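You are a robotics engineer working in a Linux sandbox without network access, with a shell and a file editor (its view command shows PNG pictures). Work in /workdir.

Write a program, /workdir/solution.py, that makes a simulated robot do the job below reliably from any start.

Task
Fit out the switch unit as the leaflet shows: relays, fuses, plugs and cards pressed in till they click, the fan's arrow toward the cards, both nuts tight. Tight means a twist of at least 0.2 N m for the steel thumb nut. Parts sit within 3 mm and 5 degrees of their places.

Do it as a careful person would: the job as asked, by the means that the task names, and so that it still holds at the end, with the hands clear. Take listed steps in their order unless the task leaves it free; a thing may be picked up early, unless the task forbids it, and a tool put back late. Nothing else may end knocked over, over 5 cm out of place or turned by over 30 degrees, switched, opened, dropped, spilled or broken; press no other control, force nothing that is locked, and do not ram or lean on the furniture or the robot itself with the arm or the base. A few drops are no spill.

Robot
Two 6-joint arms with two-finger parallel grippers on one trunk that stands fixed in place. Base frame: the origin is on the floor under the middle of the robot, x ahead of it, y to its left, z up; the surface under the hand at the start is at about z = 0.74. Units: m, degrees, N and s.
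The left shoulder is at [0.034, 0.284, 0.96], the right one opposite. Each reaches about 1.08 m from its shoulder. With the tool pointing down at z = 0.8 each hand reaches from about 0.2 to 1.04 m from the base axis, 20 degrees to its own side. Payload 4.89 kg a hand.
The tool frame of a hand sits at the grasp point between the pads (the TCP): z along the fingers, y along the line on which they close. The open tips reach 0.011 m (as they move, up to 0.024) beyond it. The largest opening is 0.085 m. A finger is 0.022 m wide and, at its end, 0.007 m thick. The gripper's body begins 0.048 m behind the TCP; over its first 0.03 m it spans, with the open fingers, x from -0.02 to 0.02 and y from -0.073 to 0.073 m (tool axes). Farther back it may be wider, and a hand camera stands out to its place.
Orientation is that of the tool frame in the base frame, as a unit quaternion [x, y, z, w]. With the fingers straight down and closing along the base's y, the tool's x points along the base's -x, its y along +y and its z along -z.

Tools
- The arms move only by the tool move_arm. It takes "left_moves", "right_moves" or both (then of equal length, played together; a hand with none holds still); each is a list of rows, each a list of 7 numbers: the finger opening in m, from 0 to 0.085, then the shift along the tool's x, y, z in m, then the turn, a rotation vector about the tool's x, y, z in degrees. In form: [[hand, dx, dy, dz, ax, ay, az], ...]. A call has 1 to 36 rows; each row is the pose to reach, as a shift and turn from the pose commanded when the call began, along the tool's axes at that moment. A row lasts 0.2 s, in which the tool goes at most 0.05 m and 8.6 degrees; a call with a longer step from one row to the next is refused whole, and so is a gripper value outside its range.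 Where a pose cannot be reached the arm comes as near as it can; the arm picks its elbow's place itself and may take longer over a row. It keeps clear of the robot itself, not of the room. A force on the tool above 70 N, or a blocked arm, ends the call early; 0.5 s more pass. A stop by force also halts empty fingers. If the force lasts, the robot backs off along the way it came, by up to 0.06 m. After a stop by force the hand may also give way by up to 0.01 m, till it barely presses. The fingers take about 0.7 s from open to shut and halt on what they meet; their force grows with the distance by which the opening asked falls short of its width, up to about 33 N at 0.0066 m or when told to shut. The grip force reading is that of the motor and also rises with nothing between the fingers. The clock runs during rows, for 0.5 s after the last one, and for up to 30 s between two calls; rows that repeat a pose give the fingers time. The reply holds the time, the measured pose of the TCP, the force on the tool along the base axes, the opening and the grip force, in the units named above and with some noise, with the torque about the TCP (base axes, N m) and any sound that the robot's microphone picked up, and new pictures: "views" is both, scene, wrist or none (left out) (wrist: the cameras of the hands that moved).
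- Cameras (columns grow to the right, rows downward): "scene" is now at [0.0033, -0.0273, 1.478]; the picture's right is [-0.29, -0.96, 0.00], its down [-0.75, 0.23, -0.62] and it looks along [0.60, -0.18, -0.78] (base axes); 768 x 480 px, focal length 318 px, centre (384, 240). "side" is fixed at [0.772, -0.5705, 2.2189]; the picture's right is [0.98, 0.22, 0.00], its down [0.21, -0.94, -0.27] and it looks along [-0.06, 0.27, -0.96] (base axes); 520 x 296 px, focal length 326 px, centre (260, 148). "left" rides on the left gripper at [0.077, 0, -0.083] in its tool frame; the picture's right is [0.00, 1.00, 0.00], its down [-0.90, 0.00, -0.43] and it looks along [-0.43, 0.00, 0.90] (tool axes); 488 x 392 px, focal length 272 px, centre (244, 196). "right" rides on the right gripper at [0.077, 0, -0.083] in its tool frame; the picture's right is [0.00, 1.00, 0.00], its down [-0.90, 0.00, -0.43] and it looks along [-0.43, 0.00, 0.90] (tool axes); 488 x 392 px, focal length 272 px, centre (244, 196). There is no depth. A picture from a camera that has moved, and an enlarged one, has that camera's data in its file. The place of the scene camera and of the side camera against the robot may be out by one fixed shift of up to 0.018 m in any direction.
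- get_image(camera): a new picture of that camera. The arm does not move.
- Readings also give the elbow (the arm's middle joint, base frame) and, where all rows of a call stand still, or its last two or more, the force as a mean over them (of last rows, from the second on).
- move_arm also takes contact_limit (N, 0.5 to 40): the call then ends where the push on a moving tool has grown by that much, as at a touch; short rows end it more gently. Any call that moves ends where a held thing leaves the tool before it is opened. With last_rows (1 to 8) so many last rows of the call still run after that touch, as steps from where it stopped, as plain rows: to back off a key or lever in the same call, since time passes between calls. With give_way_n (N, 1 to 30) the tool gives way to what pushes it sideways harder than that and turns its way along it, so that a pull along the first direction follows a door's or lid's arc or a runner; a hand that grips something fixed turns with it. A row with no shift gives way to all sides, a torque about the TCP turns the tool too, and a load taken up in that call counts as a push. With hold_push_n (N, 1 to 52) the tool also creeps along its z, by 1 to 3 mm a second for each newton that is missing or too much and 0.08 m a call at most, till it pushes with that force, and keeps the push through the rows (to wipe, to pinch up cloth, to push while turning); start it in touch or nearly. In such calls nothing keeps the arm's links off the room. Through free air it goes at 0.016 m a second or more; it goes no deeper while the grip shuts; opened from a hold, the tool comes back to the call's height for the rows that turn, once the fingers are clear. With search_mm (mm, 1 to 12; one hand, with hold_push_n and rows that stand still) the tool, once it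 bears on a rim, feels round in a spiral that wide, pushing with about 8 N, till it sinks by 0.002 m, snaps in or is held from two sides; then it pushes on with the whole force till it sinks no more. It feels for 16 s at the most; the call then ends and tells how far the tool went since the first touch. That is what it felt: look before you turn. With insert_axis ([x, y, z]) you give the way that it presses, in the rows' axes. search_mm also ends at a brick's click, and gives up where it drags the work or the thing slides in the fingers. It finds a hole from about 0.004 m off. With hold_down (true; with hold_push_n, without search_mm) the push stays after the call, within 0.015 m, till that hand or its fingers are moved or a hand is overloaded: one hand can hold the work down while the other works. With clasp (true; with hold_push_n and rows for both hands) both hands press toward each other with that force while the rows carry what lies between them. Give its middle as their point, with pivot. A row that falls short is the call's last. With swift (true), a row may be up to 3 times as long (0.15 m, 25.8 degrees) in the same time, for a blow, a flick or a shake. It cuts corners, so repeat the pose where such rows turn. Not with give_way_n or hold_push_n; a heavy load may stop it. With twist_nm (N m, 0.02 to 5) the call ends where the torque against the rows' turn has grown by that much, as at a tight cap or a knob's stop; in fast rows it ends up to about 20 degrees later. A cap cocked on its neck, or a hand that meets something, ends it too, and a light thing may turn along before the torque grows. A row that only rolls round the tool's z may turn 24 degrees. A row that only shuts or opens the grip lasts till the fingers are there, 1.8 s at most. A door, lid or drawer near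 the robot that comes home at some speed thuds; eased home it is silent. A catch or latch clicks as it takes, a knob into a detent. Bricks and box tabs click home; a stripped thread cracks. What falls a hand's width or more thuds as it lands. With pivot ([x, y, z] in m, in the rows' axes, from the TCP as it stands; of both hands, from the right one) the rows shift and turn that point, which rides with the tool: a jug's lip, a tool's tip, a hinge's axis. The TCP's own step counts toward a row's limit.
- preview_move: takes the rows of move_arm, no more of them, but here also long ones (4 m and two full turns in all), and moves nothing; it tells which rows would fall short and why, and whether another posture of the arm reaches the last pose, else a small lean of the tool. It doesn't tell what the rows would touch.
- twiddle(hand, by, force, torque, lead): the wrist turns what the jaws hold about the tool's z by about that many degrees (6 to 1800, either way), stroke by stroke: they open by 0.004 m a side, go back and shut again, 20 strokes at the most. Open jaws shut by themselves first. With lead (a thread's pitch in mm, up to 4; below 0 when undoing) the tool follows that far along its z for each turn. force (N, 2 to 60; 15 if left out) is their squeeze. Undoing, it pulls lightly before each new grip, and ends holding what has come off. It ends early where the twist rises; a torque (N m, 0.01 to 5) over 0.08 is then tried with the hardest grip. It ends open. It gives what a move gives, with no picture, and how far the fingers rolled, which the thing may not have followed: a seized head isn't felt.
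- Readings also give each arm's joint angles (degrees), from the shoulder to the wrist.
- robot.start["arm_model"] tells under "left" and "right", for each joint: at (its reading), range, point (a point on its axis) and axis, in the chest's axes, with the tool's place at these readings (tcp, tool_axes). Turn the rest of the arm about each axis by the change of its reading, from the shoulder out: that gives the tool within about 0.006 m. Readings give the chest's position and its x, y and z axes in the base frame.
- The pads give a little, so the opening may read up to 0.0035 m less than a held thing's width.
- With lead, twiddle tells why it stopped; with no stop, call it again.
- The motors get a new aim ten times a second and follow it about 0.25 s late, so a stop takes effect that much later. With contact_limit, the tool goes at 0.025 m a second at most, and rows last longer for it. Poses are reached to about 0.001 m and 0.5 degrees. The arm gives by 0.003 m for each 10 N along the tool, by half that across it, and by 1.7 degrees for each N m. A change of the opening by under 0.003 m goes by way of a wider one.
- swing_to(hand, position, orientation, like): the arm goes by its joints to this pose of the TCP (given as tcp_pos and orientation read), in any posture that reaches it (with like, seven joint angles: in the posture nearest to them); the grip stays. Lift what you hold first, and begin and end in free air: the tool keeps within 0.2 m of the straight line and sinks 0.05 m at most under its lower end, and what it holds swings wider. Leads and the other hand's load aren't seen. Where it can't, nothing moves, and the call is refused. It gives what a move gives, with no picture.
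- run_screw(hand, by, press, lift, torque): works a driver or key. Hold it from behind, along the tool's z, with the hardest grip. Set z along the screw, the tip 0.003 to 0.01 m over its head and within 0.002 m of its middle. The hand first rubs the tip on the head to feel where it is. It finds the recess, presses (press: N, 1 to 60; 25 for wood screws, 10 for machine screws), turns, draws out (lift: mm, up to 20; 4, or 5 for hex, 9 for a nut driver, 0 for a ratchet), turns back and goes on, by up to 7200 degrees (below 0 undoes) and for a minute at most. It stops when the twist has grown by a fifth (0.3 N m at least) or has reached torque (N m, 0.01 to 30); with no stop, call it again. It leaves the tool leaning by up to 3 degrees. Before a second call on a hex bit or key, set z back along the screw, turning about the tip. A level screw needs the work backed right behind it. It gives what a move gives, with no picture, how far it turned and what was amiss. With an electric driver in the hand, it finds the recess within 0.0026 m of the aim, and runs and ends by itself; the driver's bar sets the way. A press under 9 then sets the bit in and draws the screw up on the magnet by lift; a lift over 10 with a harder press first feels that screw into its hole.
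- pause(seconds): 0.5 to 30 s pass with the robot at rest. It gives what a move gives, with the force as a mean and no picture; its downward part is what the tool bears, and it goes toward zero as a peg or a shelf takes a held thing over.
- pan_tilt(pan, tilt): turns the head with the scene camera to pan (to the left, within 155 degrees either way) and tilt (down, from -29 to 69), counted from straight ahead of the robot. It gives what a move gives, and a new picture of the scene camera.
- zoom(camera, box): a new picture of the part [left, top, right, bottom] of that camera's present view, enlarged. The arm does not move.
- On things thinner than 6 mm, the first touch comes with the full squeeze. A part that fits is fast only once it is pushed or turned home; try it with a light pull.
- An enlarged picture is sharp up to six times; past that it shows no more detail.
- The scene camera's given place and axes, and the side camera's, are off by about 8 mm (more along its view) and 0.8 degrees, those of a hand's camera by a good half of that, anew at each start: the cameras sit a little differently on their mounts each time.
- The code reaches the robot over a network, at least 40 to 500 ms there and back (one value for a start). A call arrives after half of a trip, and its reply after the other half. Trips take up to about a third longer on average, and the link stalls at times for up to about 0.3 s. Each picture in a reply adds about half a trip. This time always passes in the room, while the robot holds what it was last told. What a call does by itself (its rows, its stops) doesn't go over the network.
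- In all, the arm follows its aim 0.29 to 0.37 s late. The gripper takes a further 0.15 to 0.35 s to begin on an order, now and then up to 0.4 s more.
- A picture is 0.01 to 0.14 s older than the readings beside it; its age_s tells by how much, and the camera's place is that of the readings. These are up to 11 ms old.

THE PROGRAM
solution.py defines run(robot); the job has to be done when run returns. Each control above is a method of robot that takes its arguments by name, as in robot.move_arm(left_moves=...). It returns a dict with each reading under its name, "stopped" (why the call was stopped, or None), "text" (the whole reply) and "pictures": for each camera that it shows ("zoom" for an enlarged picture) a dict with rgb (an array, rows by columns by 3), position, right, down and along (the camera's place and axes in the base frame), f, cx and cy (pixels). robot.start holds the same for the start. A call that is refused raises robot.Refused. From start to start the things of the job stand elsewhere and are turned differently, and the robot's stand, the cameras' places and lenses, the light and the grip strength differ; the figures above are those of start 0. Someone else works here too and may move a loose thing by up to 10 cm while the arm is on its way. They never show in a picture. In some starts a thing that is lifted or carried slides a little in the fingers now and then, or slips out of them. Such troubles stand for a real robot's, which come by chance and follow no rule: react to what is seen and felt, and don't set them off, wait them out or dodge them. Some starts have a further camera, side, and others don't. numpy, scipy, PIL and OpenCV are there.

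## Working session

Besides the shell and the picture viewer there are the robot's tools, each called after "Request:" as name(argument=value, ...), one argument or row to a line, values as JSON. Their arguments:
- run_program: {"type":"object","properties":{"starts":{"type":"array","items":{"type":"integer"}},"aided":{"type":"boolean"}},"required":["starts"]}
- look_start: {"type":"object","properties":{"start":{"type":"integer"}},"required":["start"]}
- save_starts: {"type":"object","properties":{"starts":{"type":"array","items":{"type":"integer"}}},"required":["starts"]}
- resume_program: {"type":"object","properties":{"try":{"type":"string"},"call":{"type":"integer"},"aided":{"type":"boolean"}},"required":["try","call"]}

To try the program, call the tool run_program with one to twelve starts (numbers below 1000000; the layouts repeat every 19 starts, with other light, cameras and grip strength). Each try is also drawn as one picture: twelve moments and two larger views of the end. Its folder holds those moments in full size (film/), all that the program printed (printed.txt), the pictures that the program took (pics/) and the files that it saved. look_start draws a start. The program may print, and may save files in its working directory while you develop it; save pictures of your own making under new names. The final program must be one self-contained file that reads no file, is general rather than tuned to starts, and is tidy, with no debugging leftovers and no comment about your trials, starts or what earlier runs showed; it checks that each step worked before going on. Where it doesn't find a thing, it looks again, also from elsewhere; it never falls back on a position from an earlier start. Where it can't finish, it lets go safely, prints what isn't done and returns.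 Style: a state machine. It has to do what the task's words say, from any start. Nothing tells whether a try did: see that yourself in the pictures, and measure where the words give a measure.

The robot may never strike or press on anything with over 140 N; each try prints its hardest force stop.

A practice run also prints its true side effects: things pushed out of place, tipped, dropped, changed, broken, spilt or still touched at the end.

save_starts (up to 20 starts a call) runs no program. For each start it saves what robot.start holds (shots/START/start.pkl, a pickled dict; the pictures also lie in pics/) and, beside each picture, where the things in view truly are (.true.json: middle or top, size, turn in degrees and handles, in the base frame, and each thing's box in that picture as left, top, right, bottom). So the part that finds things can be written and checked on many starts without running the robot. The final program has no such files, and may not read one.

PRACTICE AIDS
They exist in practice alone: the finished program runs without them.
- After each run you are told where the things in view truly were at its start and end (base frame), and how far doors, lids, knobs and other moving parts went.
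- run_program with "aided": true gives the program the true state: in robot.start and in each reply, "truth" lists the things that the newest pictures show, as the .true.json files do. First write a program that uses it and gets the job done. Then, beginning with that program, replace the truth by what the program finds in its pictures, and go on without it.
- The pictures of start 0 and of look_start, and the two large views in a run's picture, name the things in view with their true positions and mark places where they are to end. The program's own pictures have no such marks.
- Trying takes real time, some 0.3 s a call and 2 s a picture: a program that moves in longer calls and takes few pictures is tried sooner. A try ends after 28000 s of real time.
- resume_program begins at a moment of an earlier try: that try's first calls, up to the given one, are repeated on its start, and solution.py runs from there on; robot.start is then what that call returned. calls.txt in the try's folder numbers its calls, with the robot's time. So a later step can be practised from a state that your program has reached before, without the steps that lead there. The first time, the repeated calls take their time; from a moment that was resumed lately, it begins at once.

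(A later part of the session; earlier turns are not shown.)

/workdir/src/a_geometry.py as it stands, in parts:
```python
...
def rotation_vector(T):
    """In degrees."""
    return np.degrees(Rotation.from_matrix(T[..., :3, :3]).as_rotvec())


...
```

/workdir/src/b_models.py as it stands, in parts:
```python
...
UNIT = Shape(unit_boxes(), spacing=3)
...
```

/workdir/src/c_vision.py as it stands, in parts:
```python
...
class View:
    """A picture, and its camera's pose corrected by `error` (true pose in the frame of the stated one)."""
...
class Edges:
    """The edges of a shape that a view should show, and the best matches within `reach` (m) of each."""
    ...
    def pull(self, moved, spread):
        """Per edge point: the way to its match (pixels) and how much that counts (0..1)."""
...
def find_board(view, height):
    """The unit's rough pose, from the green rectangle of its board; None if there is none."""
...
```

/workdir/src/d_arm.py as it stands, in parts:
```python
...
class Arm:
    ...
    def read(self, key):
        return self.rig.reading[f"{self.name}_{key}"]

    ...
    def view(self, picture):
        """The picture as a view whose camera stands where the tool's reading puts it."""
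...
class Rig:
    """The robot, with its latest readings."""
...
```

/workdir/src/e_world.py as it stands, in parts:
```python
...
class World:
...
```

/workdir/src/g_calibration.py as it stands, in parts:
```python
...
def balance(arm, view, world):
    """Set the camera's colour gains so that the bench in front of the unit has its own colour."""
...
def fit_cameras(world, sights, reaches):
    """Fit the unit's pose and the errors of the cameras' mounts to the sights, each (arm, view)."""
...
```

```bash
cd /workdir; cat src/e_world.py src/f_pilot.py src/g_calibration.py dev/rec.py dev/s1.py tmp/recs.py
```

```text
# ---------------------------------------------------------------- what is known of the bench

class Setback(Exception):
    """A step didn't turn out as it should."""


class Piece:
    """One part: its pose (None while it is missing or in a hand) and the place it has been fitted in."""

    def __init__(self, kind):
        self.kind, self.pose, self.place = kind, None, None


class World:
    def __init__(self, unit):
        self.unit = unit
        self.stands = {KIT_TRAY: None, RACK: None}
        self.pieces = [Piece(step.kind) for step in LEAFLET_STEPS]

    @property
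    def bench(self):
        return self.unit @ shift(z=-BOARD_HEIGHT)

    @property
    def level(self):
        return self.unit[2, 3] - BOARD_HEIGHT

    def things(self, without=None):
        """All that stands on the bench, each as (shape, pose)."""
        found = [(UNIT, self.unit), (LEAFLET, self.bench @ LEAFLET_POSE), *self.stands.items()]
        found += [(piece.kind.shape, piece.pose) for piece in self.pieces if piece is not without]
        return [(shape, T) for shape, T in found if T is not None]

    def obstacles(self, without=None):
        return Obstacles([(BENCH, self.bench), *self.things(without)])


# ---------------------------------------------------------------- moving about

TRAVEL_GAP = 0.02
LOOKS = np.concatenate([turn(Z, side) @ turn(Y, tilt) @ turn(Z, np.arange(0, 360, 30.0)) @ DOWN
                        for tilt in (0, 14, 28, 40) for side in range(0, 360 if tilt else 1, 45)])


def room(arm, poses, obstacles, opening, enough, load=None):
    """The least gap that the hand, the wrist and a load, given as (shape, pose in the hand), leave at each pose."""
    gaps = np.minimum(obstacles.clearance(gripper(opening), poses, enough),
                      obstacles.distances(arm.wrist_points(poses)).min((-1, -2)) - WRIST_RADIUS)
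    return gaps if load is None else np.minimum(gaps, obstacles.clearance(load[0], poses @ load[1], enough))


class Pilot:
    """Takes one hand at a time about the bench, clear of what is known; the other waits aside."""

    def __init__(self, rig, world):
        self.rig, self.world, self.active = rig, world, None

    @staticmethod
    def parking(arm):
        return arm.with_roll(np.array([0.36, 0.62 * arm.side, 1.12]), -Z, 0.0)

    def park(self):
        if self.active is not None:
            self.travel(self.active, self.parking(self.active), WIDE)
            self.active = None

    def route(self, arm, target, opening, load):
        """Corners of the lowest way up, across and down to the target that keeps clear of everything."""
        start, obstacles = arm.pose, self.world.obstacles()
        ends = np.array([start, target])
        tight = room(arm, ends, obstacles, opening, TRAVEL_GAP, load) - 1.5 * MM

        def raised(T, height):
            T = shift(z=height - T[2, 3]) @ T
            while arm.reserve(T) < 0.005 and length(T[:2, 3] - arm.base[:2]) > 0.5:
                T = arm.with_roll(T[:3, 3] + 0.01 * unit_vector((arm.base - T[:3, 3]) * (1, 1, 0)), T[:3, 2], arm.roll(T))
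            return T

        best, best_gap = None, -np.inf
        for height in np.arange(ends[:, 2, 3].min(), 1.25, 0.03):
            corners = [raised(T, height) for T in ends if height > T[2, 3] + 0.01] + [target]
            way = np.array([T for A, B in zip([start] + corners, corners) for T in arm.between(A, B, 0.015, 6)])
            wanted = np.full(len(way), TRAVEL_GAP - 1.5 * MM)
            for end, gap in zip(ends, tight):
                away = length(way[:, :2, 3] - end[:2, 3]) + 0.1 * np.radians(gap_between(way, end)[1])
                wanted = np.minimum(wanted, gap + 0.4 * away)
            gap = min((room(arm, way, obstacles, opening, TRAVEL_GAP, load) - wanted).min(),
                      arm.reserve(way).clip(-0.03).min() + 0.011)
            if gap >= 0:
                return corners
            if gap > best_gap:
                best, best_gap = corners, gap
        if best_gap < -0.012:
            raise Setback("no free way for the hand")
        return best

    def travel(self, arm, target, opening=None, load=None):
        if arm is not self.active:
            self.park()
            self.active = arm
        widest = arm.width if load else max(arm.width, opening or 0)
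        reply = arm.move(*self.route(arm, target, widest, load), opening=opening, swift=load is None)
        if reply["stopped"]:
            raise Setback(reply["stopped"])
        if gap_between(arm.pose, target)[0] > 0.012:
            raise Setback("the arm fell short")

    def look(self, point, distance, wish=None, arms=None, without=None):
        """Bring a hand camera to face the point from above; wish(arm, tools, cameras) adds to each pose's cost."""
        cameras = LOOKS @ CAMERA_MOUNT
        cameras = np.concatenate([pose(point - cameras[:, :3, 2] * distance * far, cameras[:, :3, :3])
                                  for far in (1, 1.3, 1.7)])
        tools = cameras @ inverse(CAMERA_MOUNT)
        hidden = first_hits(point, cameras[:, :3, 3] - point, self.world.things(without))[0] < 1
        basic = 3 * (length(cameras[:, :3, 3] - point) / distance - 1) + (lean(cameras) / 22) ** 2 + 6 * hidden
        choices = []
        for arm in arms or self.rig.arms:
            usable = np.flatnonzero((arm.reserve(tools) > 0.01) & (lean(cameras) < 55)
                                    & (tools[:, 2, 3] > self.world.level + 0.13))
            cost = basic + arm.effort(arm.pose, tools) + 2 * (arm is not self.active)
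            cost = cost + (wish(arm, tools, cameras) if wish else 0)
            usable = usable[np.argsort(cost[usable])][:120]
            usable = usable[room(arm, tools[usable], self.world.obstacles(), WIDE, 0.03) >= 0.025] if len(usable) else []
            choices += [(cost[i], arm, tools[i]) for i in usable[:1]]
        if not choices:
            raise Setback("no place to look from")
        _, arm, tool = min(choices, key=lambda choice: choice[0])
        self.travel(arm, tool, WIDE)
        return arm


# ---------------------------------------------------------------- finding the unit and calibrating the cameras

BENCH_LEVEL = 0.74


def spot_unit(rig):
    """Clear the head camera's view and find the unit roughly, turning the head if need be."""
    for arm in rig.arms:
        arm.move(Pilot.parking(arm), opening=WIDE, swift=True)
    for pan in (None, 0, -30, 30, -60, 60):
        reply = rig.call("get_image", camera="scene") if pan is None else rig.call("pan_tilt", pan=pan, tilt=48)
        unit = find_board(View(reply["pictures"]["scene"]), BENCH_LEVEL + BOARD_HEIGHT)
        if unit is not None:
            return unit
    raise Setback("the switch unit is not in sight")


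def balance(arm, view, world):
    """Set the camera's colour gains so that the bench in front of the unit has its own colour."""
    points = plan_grid(world.bench, (-0.4, 0.4), (-0.4, 0.1), 0.01).reshape(-1, 3)
    points = points[view.inside(view.project(points), 5)]
    points = points[view.unhidden(points, world.things())]
    if len(points) > 50:
        arm.gains = arm.gains * TABLE_COLOUR / np.median(sample(view.smooth, view.project(points)[None])[0], 0)


def fit_cameras(world, sights, reaches):
    """Fit the unit's pose and the errors of the cameras' mounts to the sights, each (arm, view)."""
    arms = list(dict.fromkeys(arm for arm, _ in sights))
    slack = [0.01, 0.01, 0.003, 0.03] + [0.005, 0.005, 0.005, 0.01, 0.01, 0.01] * len(arms)

    def errors(x):
        return {arm: arm.camera_error @ nudge(x[4 + 6 * i:]) for i, arm in enumerate(arms)}

    def poses(x):
        mounts = errors(x)
        return world.unit @ nudge([*x[:3], 0, 0, x[3]]), [view.stated @ mounts[arm] for arm, view in sights]

    x, quality, _ = fit(UNIT, [view for _, view in sights], poses, slack, reaches)
    world.unit, cameras = poses(x)
    for arm, error in errors(x).items():
        arm.camera_error = error
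    for (_, view), camera in zip(sights, cameras):
        view.pose = camera
    return quality


def calibrate(pilot):
    """Look at the unit with each hand from several sides. Returns the views."""
    world, sights = pilot.world, []
    for arm in sorted(pilot.rig.arms, key=lambda arm: length(arm.base - world.unit[:3, 3])):
        for distance, roll, along in ((0.32, 0, 0.02), (0.2, 80, 0.1), (0.2, -10, 0.08), (0.24, -120, 0.1)):
            point = apply(world.unit, (-arm.side * along, -0.04, 0.025))
            pilot.look(point, distance, lambda _, tools, __: np.abs(arm.roll(tools) + arm.side * roll) / 10, [arm])
            if not any(arm is seen for seen, _ in sights):
                balance(arm, arm.picture(), world)
            sights.append((arm, arm.picture()))
            if len(sights) == 1:
                closer = find_board(sights[0][1], world.unit[2, 3])
                world.unit = world.unit if closer is None else closer
        quality = fit_cameras(world, sights, (0.012, 0.006, 0.003, 0.0015, 0.001))
    if quality < 0.3:
        raise Setback("the unit doesn't look as it should")
    return [view for _, view in sights]

import pickle as _pk, time as _tm
class Rec:
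    """development only: records all calls"""
    def __init__(s,robot):
        s._r=robot; s.start=robot.start; s.Refused=robot.Refused; s.log=[('start',{},robot.start)]; s.n=0
    def __getattr__(s,name):
        def f(**k):
            s.n+=1
            t=_tm.time(); r=getattr(s._r,name)(**k); s.log.append((name,k,{**r,'real':_tm.time()-t,'wall':_tm.time()})); return r
        return f
    def save(s):
        out=[]
        for n,k,r in s.log:
            r=dict(r); r['pictures']={c:{**p,'rgb':cv2.imencode('.png',np.asarray(p['rgb']))[1]} for c,p in r.get('pictures',{}).items()}
            out.append((n,k,r))
        _pk.dump(out,open('rec.pkl','wb'))
def rep(tag,a,r=None,U=None):
    r=r or a.rig.reading; T=a.pose if U is None else inverse(U)@a.pose
    extra={k:v for k,v in r.items() if not k.startswith(('left_','right_','chest','head','left j','right j','stopped in')) and k not in('text','pictures','time_s','truth') and v is not None}
    if 'stopped' in extra: extra['stopped']=extra['stopped'].split(';')[0].replace('stopped in ','')[:90]
    print(f"[{a.rig.robot.n}] {tag}: p {np.round(T[:3,3]*1000,1)} F {np.round(a.force,1)} w {a.width*1000:.1f} g {a.read('grasp_force')}",extra or '')
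def snap(a,name,point=None,field=None):
    v=a.picture(point,field); cv2.imwrite(name+'.png',v.rgb[:,:,::-1]); return v
def scene_snap(rig,name,point,half=64):
    p=rig.robot.start['pictures']['scene']; v=View(p); u=v.project(np.array(point))
    r=rig.call('zoom',camera='scene',box=[float(u[0]-half),float(u[1]-half*0.625),float(u[0]+half),float(u[1]+half*0.625)])
    cv2.imwrite(name+'.png',r['pictures']['zoom']['rgb'][:,:,::-1])
def run(robot):
    r=Rec(robot)
    try: main(r)
    finally: r.save()
def main(robot):
    rig=Rig(robot); world=World(spot_unit(rig)); pilot=Pilot(rig,world)
    print('rough',world.unit[:3,3].round(4))
    views=calibrate(pilot)
    print('unit',world.unit[:3,3].round(4),rotation_vector(world.unit).round(2),'t',rig.reading['time_s'])
    pts=[apply(world.bench,(x,y,0.02)) for x in (-0.36,-0.12,0.14,0.40) for y in (-0.29,-0.07,0.19 if abs(x)>0.3 else 0.1)]
    for k in range(len(pts)):
        here=pilot.active.pose[:3,3]; s=pilot.active.side
        pts.sort(key=lambda p:length(p-here)+ (0.3 if (p[1]-world.unit[1,3])*s<0 else 0))
        a=pilot.look(pts.pop(0),0.30); views.append(a.picture())
    print('t',rig.reading['time_s'])
    _pk.dump(dict(unit=world.unit,cal={a.name:(a.camera_error,a.gains) for a in rig.arms}),open('cal.pkl','wb'))
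import pickle,glob,sys
for _f in sorted(glob.glob('/workdir/src/[a-d]_*.py')): exec(open(_f).read())
class _R:
    def __init__(s,start): s.start=start
def load(run):
    L=pickle.load(open(glob.glob(f'/workdir/runs/{run}*/rec.pkl')[0],'rb'))
    for n,k,r in L:
        for p in r.get('pictures',{}).values(): p['rgb']=cv2.imdecode(p['rgb'],1)
    return L
def view_of(L,i,E=None):
    rig=Rig(_R(L[0][2]))
    for n,k,r in L[:i+1]:
        if 'left_tcp_pos' in r: rig.reading=r
    n,k,r=L[i]; cam=k.get('camera'); p=r['pictures'].get('zoom',r['pictures'].get(cam))
    if cam in('left','right'):
        a=getattr(rig,cam)
        if E is not None: a.camera_error=E
        return a.view(p)
    return View(p)
def draw(view,shape,T,things=()):
    im=view.rgb[:,:,::-1].copy(); e=Edges(view,shape,T,0.001,things)
    if len(e.index):
        m,w=e.pull(np.zeros(len(e.index)),0.0003)
        for p,ww in zip(e.start,w): cv2.circle(im,tuple(np.round(p*16).astype(int)),12,(0,255,0) if ww>0.5 else (255,0,255),-1,cv2.LINE_AA,4)
    return im
def sheet(ims,cols,out='/workdir/tmp/a.png',sc=1):
    H=max(i.shape[0] for i in ims); W=max(i.shape[1] for i in ims)
    ims=[np.pad(i,((0,H-i.shape[0]),(0,W-i.shape[1]),(0,0))) for i in ims]
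    while len(ims)%cols: ims.append(ims[0]*0)
    cv2.imwrite(out,cv2.resize(np.vstack([np.hstack(ims[i:i+cols]) for i in range(0,len(ims),cols)]),None,fx=sc,fy=sc,interpolation=cv2.INTER_AREA))
```

```bash
cd /workdir; ls runs; cat tmp/tab.py; cat dev/dry.py; cat > tmp/t1.py <<'E'
exec(open('/workdir/tmp/recs.py').read())
L=load('011_start1/'[:-1]+'/' if 0 else '011_start1/..//011_start1') if 0 else None
E
cat > tmp/recs.py <<'E'
import pickle,glob,sys,os
for _f in sorted(glob.glob('/workdir/src/[a-z]_*.py')): exec(open(_f).read())
class _R:
    def __init__(s,start): s.start=start
def load(run):
    d=f'/workdir/runs/{run}'
    if not os.path.isdir(d): d=glob.glob(d+'*')[0]
    L=pickle.load(open(d+'/rec.pkl','rb'))
    for n,k,r in L:
        for p in r.get('pictures',{}).values(): p['rgb']=cv2.imdecode(p['rgb'],1)
    return L
def view_of(L,i,E=None,cal=None):
    rig=Rig(_R(L[0][2]))
    for n,k,r in L[:i+1]:
        if 'left_tcp_pos' in r: rig.reading=r
    n,k,r=L[i]; cam=k.get('camera','scene'); p=r['pictures'].get('zoom',r['pictures'].get(cam))
    if cam in('left','right'):
        a=getattr(rig,cam)
        if E is not None: a.camera_error=E
        if cal is not None: a.camera_error,a.gains=cal[cam]
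        return a.view(p)
    return View(p)
def draw(view,shape,T,things=(),im=None):
    im=view.rgb[:,:,::-1].copy() if im is None else im; e=Edges(view,shape,T,0.001,things)
    if len(e.index):
        m,w=e.pull(np.zeros(len(e.index)),0.0003)
        for p,ww in zip(e.start,w): cv2.circle(im,tuple(np.round(p*16).astype(int)),12,(0,255,0) if ww>0.5 else (255,0,255),-1,cv2.LINE_AA,4)
    return im
def sheet(ims,cols,out='/workdir/tmp/a.png',sc=1):
    H=max(i.shape[0] for i in ims); W=max(i.shape[1] for i in ims)
    ims=[np.pad(i,((0,H-i.shape[0]),(0,W-i.shape[1]),(0,0))) for i in ims]
    while len(ims)%cols: ims.append(ims[0]*0)
    cv2.imwrite(out,cv2.resize(np.vstack([np.hstack(ims[i:i+cols]) for i in range(0,len(ims),cols)]),None,fx=sc,fy=sc,interpolation=cv2.INTER_AREA))
E
cat > tmp/t1.py <<'E'
exec(open('/workdir/tmp/recs.py').read())
L=load('011_start1')
idx=[i for i,(n,k,r) in enumerate(L) if n=='get_image']
print(idx,[L[i][1] for i in idx])
for t in L[0][2]['truth']:
    if 'unit' in t['name']: print(t)
sheet([L[i][2]['pictures'][L[i][1]['camera']]['rgb'][:,:,::-1] for i in idx[1:]],4,sc=0.8)
E
python3 tmp/t1.py
```

```text
002_start0
003_start1
003_start1005
003_start12
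003_start19
003_start2
003_start3
003_start38
003_start7
004_start4
005_start4
006_start4
007_start4
008_start4
009_start4
010_start4
011_start0
011_start1
011_start10
011_start11
011_start12
011_start13
011_start16
011_start17
011_start18
011_start2
011_start6
011_start8
import json,glob,collections,pickle
sizes=collections.defaultdict(set)
for s in range(19):
    th={}
    for f in glob.glob(f'shots/{s}/pics/*.true.json'):
        for t in json.load(open(f))['things']:
            th[(t['name'],tuple(t['centre']))]=t
            sizes[t['name']].add(tuple(t['size']))
            ex=set(t)-{'name','centre','size','yaw','tilt','foot_top_z','box'}
            if ex: print(ex)
    def ab(n): 
        w=n.split(); return w[0][:3]+'_'+w[-1][:3]
    st=pickle.load(open(f'shots/{s}/start.pkl','rb'))
    print(s,list(st['pictures']),' | '.join(f"{ab(t['name'])} {t['centre'][0]:.2f},{t['centre'][1]:.2f},{t['centre'][2]:.3f} y{t['yaw']:.0f} t{t['tilt']}" for k,t in sorted(th.items(),key=lambda k:k[0][0].split()[-1])))
print(dict(sizes))
# kinematic dry run with blank pictures, to catch crashes
import sys,time
exec(open('/workdir/tmp/recs.py').read())
for _f in sorted(glob.glob('/workdir/src/[e-z]_*.py')): exec(open(_f).read())
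class Dry:
    Refused=type('Refused',(Exception,),{})
    def __init__(s,n):
        s.start=pickle.load(open(f'/workdir/shots/{n}/start.pkl','rb')); s.r={k:v for k,v in s.start.items()}; s.t=0; s.log=[]
    def move_arm(s,**k):
        s.r=dict(s.r); s.r['stopped']=None
        for h in('left','right'):
            rows=k.get(h+'_moves')
            if not rows: continue
            T=pose(s.r[h+'_tcp_pos'],Rotation.from_quat(s.r[h+'_orientation']).as_matrix()); prev=np.eye(4); f=3 if k.get('swift') else 1
            assert len(rows)<=36
            for r in rows:
                S=nudge([*r[1:4],*np.radians(r[4:])]); d,a=gap_between(prev,S); assert d<=0.05*f and a<=8.6*f,(d,a); prev=S
            T=T@S; s.r[h+'_tcp_pos']=T[:3,3].tolist(); s.r[h+'_orientation']=Rotation.from_matrix(T[:3,:3]).as_quat().tolist(); s.r[h+'_grip_width']=rows[-1][0]
            s.t+=0.2*len(rows)+0.8; s.r['time_s']=round(s.t,1); s.log.append((h,len(rows),T[:3,3].round(3)))
        return s.r
    def get_image(s,camera): 
        p=dict(s.start['pictures'][camera])
        if camera!='scene':
            T=pose(s.r[camera+'_tcp_pos'],Rotation.from_quat(s.r[camera+'_orientation']).as_matrix())@CAMERA_MOUNT
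            p.update(position=T[:3,3],right=T[:3,0],down=T[:3,1],along=T[:3,2],rgb=p['rgb']*0+100)
        return {'pictures':{camera:p}}
[3, 5, 6, 8, 10, 12, 15, 16, 18, 20, 22] [{'camera': 'scene'}, {'camera': 'left'}, {'camera': 'left'}, {'camera': 'left'}, {'camera': 'left'}, {'camera': 'left'}, {'camera': 'right'}, {'camera': 'right'}, {'camera': 'right'}, {'camera': 'right'}, {'camera': 'right'}]
```

View /workdir/tmp/a.png

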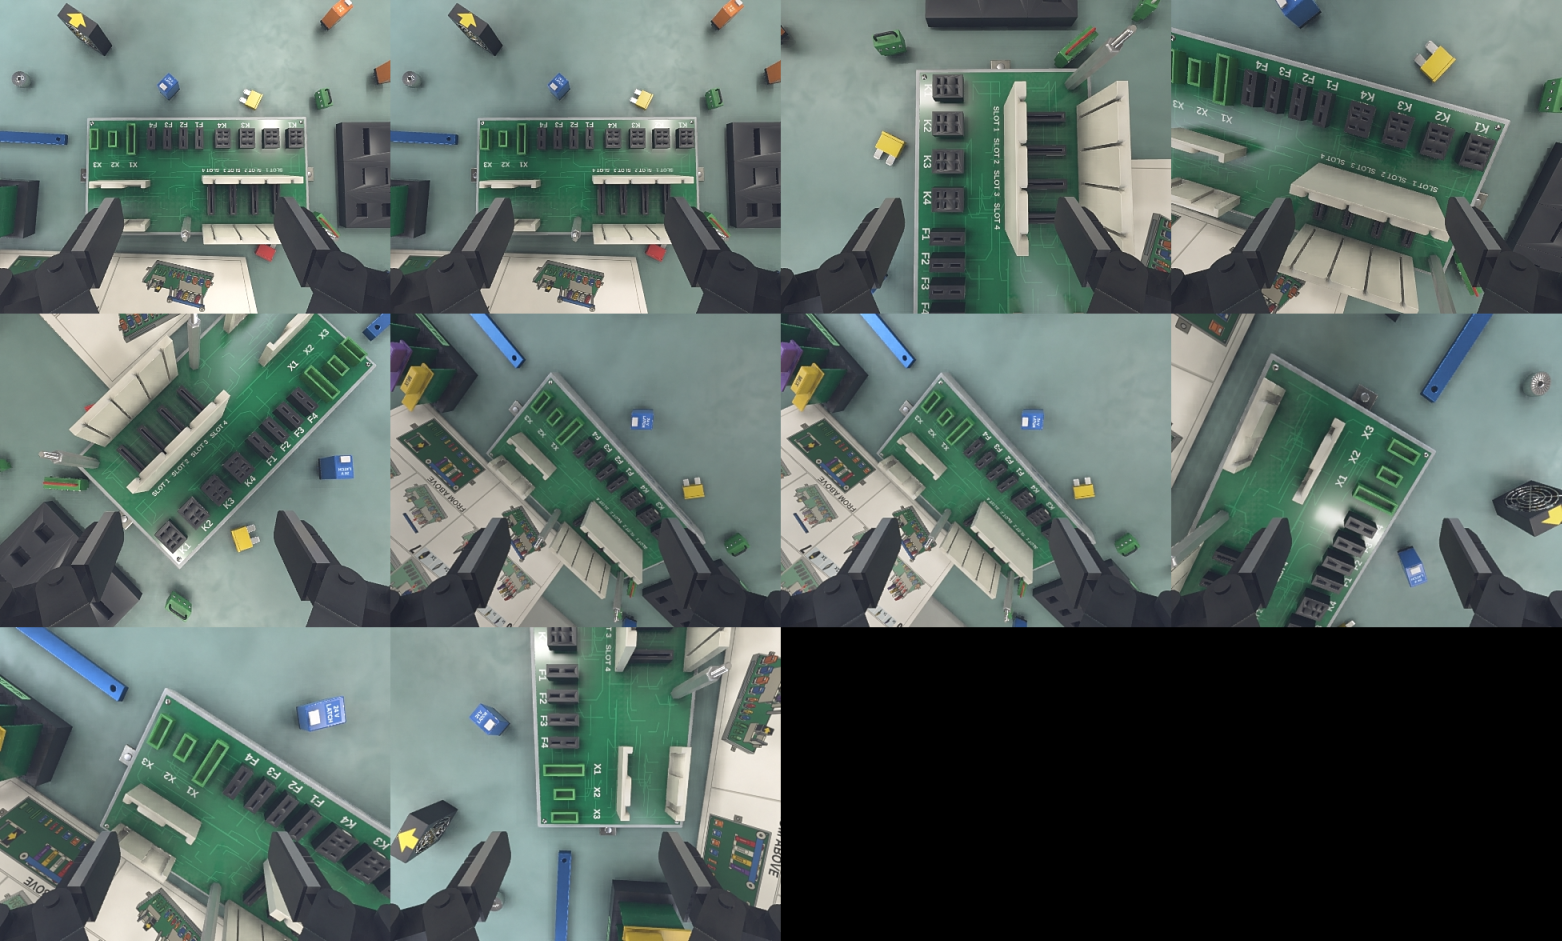

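```bash
cd /workdir; cat >> tmp/recs.py <<'E'
class Replay:
    Refused=type('Refused',(Exception,),{})
    def __init__(s,L): s.L=L; s.start=L[0][2]; s.i=0
    def __getattr__(s,name):
        def f(**k):
            s.i+=1; n,kk,r=s.L[s.i]; assert n==name,(s.i,n,name); return r
        return f
E
cat > tmp/t1.py <<'E'
exec(open('/workdir/tmp/recs.py').read())
L=load('011_start1')
sc=view_of(L,3); U=find_board(sc,0.7702); print('scene',U[:3,3],rotation_vector(U))
rig=Rig(_R(L[0][2]))
w=World(U)
for i in (5,15):
    v=view_of(L,i); a=rig.left if i==5 else rig.right; balance(a,v,w); print(a.gains)
cal={a.name:(a.camera_error,a.gains) for a in rig.arms}
v=view_of(L,6,cal=cal); U2=find_board(v,0.7702); print('closer',U2 if U2 is None else (U2[:3,3],rotation_vector(U2)))
if U2 is not None: w.unit=U2
S=[(rig.left,view_of(L,i,cal=cal)) for i in (6,8,10,12)]
print(fit_cameras(w,S,(0.012, 0.006, 0.003, 0.0015, 0.001)),w.unit[:3,3],rotation_vector(w.unit))
S+=[(rig.right,view_of(L,i,cal=cal)) for i in (16,18,20,22)]
print(fit_cameras(w,S,(0.012, 0.006, 0.003, 0.0015, 0.001)),w.unit[:3,3],rotation_vector(w.unit))
sheet([draw(v,UNIT,w.unit) for a,v in S]+[draw(sc,UNIT,U)[:392,:488]],3)
E
python3 tmp/t1.py
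```

```text
scene [0.71838928 0.22938927 0.77087136] [ 4.17388001e-05 -1.50205011e-05 -8.98018446e+01]
[0.76706551 0.79515274 0.78809803]
[0.98841375 1.003344   0.98257999]
closer None
0.2306072314743586 [0.70900627 0.22726415 0.77158315] [ 4.14872346e-05 -1.53769064e-05 -8.87126791e+01]
0.25095231523964895 [0.70522248 0.22441435 0.77004264] [ 4.17371323e-05 -1.50228792e-05 -8.97946052e+01]
```

View /workdir/tmp/a.png

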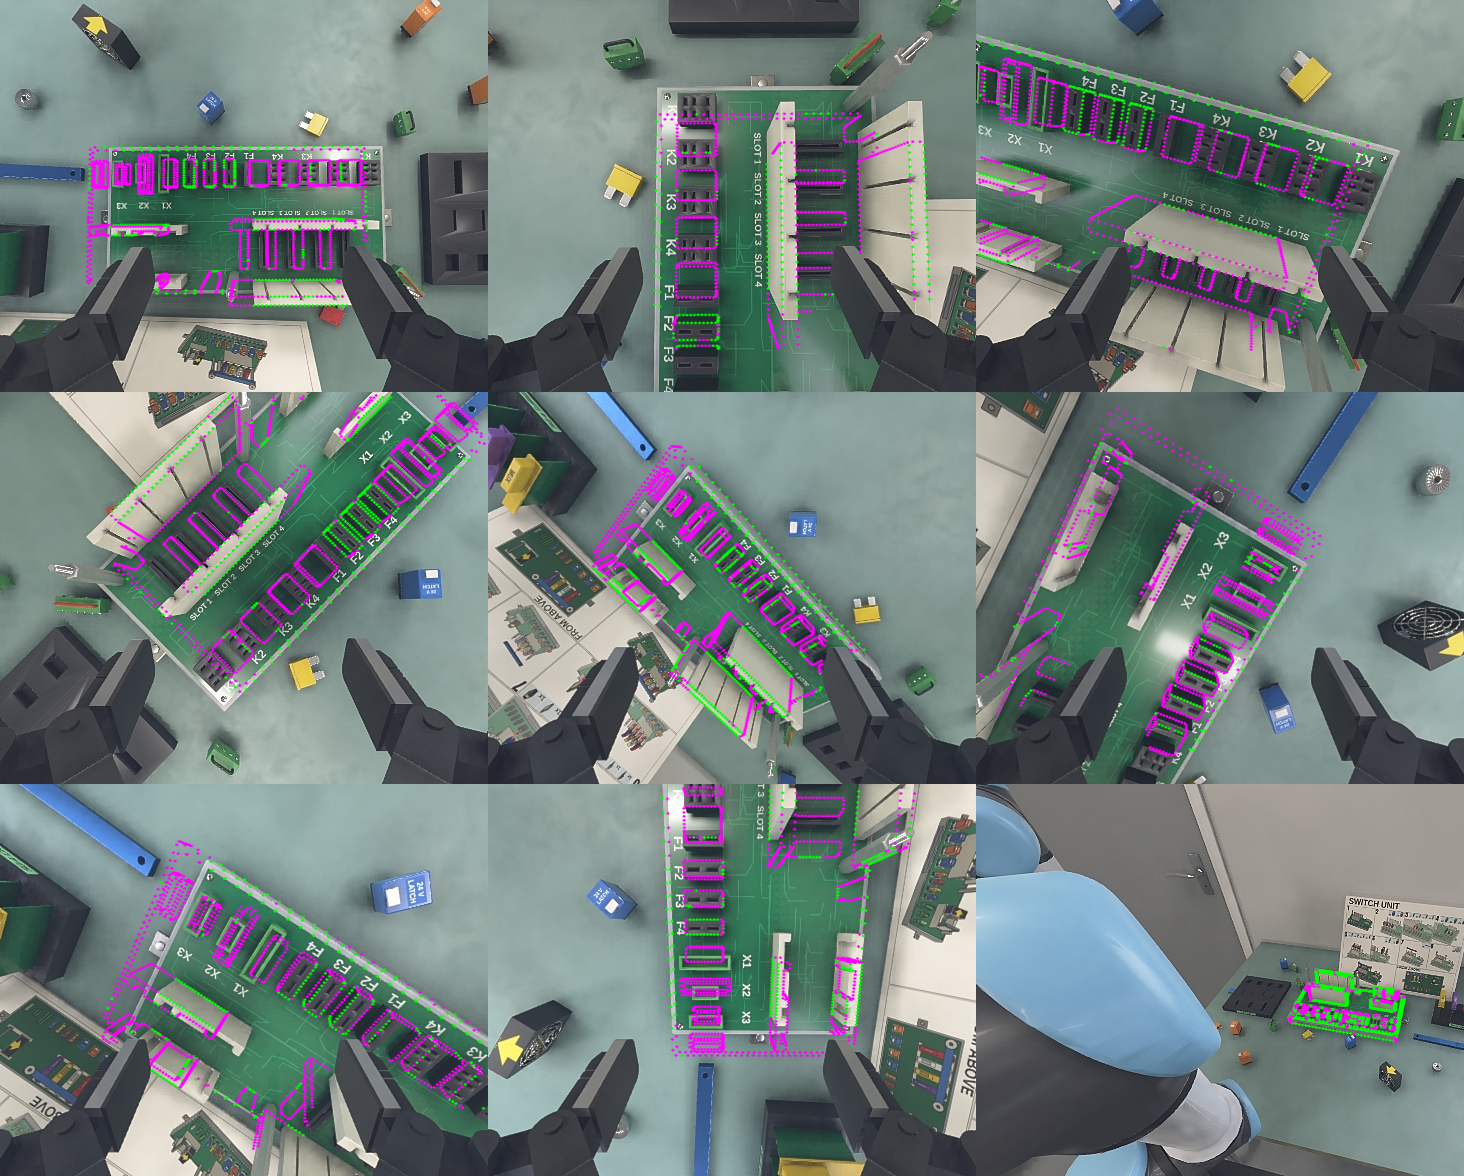

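```bash
cd /workdir; cat >> tmp/recs.py <<'E'
def survey_of(run):
    L=load(run); C=pickle.load(open(glob.glob(f'/workdir/runs/{run}/cal.pkl')[0],'rb'))
    idx=[i for i,(n,k,r) in enumerate(L) if n=='get_image' and k['camera']!='scene']
    idx=[i for i in idx if L[i+1 if i+1<len(L) else i-1][0]!='get_image']
    return L,C,[view_of(L,i,cal=C['cal']) for i in idx]
def truth_of(L):
    T={}
    for n,k,r in L:
        tr=r.get('truth') or []
        if isinstance(tr,dict): tr=[t for v in tr.values() for t in (v['things'] if isinstance(v,dict) else v)]
        for t in tr: T[(t['name'],tuple(np.round(t['centre'],2)))]=t
    return list(T.values())
E
cat > tmp/t1.py <<'E'
exec(open('/workdir/tmp/recs.py').read())
L,C,V=survey_of('011_start13')
print(len(V))
for t in truth_of(L): print({k:v for k,v in t.items() if k!='box'})
sheet([(np.clip(v.smooth,0,1)*255).astype(np.uint8)[:,:,::-1] for v in V[-12:]],4,sc=1)
E
python3 tmp/t1.py
```

```text
20
{'name': 'black fan cassette', 'centre': [0.864, -0.381, 0.77], 'size': [0.025, 0.06, 0.06], 'yaw': -152.0, 'tilt': 0, 'foot_top_z': [0.74, 0.8]}
{'name': 'grey air filter', 'centre': [0.69, -0.417, 0.774], 'size': [0.008, 0.06, 0.06], 'yaw': -110.0, 'tilt': 0, 'foot_top_z': [0.744, 0.804]}
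{'name': 'blue retaining bar', 'centre': [0.417, -0.249, 0.745], 'size': [0.198, 0.018, 0.01], 'yaw': 104.0, 'tilt': 0, 'foot_top_z': [0.74, 0.75]}
{'name': 'orange relay', 'centre': [0.867, 0.168, 0.763], 'size': [0.022, 0.028, 0.047], 'yaw': 40.0, 'tilt': 0, 'foot_top_z': [0.74, 0.787]}
{'name': 'blue relay', 'centre': [0.876, 0.231, 0.763], 'size': [0.022, 0.028, 0.047], 'yaw': 12.0, 'tilt': 0, 'foot_top_z': [0.74, 0.787]}
{'name': 'orange relay', 'centre': [0.524, 0.29, 0.763], 'size': [0.022, 0.028, 0.047], 'yaw': -125.0, 'tilt': 0, 'foot_top_z': [0.74, 0.787]}
{'name': 'blue relay', 'centre': [0.899, 0.412, 0.763], 'size': [0.022, 0.028, 0.047], 'yaw': -6.0, 'tilt': 0, 'foot_top_z': [0.74, 0.787]}
{'name': 'orange blade fuse', 'centre': [0.956, 0.175, 0.744], 'size': [0.009, 0.029, 0.033], 'yaw': -145.0, 'tilt': 88, 'foot_top_z': [0.739, 0.749]}
{'name': 'red blade fuse', 'centre': [0.601, 0.399, 0.744], 'size': [0.009, 0.029, 0.033], 'yaw': -83.0, 'tilt': 88, 'foot_top_z': [0.739, 0.749]}
{'name': 'yellow blade fuse', 'centre': [0.823, -0.05, 0.744], 'size': [0.009, 0.029, 0.033], 'yaw': 179.0, 'tilt': 88, 'foot_top_z': [0.739, 0.749]}
{'name': 'blue blade fuse', 'centre': [0.519, 0.093, 0.744], 'size': [0.009, 0.029, 0.033], 'yaw': -30.0, 'tilt': 88, 'foot_top_z': [0.739, 0.749]}
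{'name': 'long link plug', 'centre': [0.507, 0.403, 0.758], 'size': [0.014, 0.046, 0.037], 'yaw': 125.0, 'tilt': 0, 'foot_top_z': [0.74, 0.777]}
{'name': 'short link plug', 'centre': [0.591, 0.141, 0.758], 'size': [0.014, 0.023, 0.037], 'yaw': 37.0, 'tilt': 0, 'foot_top_z': [0.74, 0.777]}
{'name': 'medium link plug', 'centre': [0.682, 0.224, 0.747], 'size': [0.014, 0.03, 0.037], 'yaw': 135.0, 'tilt': 90, 'foot_top_z': [0.74, 0.754]}
{'name': 'red plug-in card', 'centre': [0.715, -0.348, 0.789], 'size': [0.018, 0.08, 0.091], 'yaw': -110.0, 'tilt': 1, 'foot_top_z': [0.744, 0.835]}
{'name': 'white plug-in card', 'centre': [0.703, -0.383, 0.789], 'size': [0.018, 0.08, 0.091], 'yaw': -110.0, 'tilt': 1, 'foot_top_z': [0.744, 0.835]}
```

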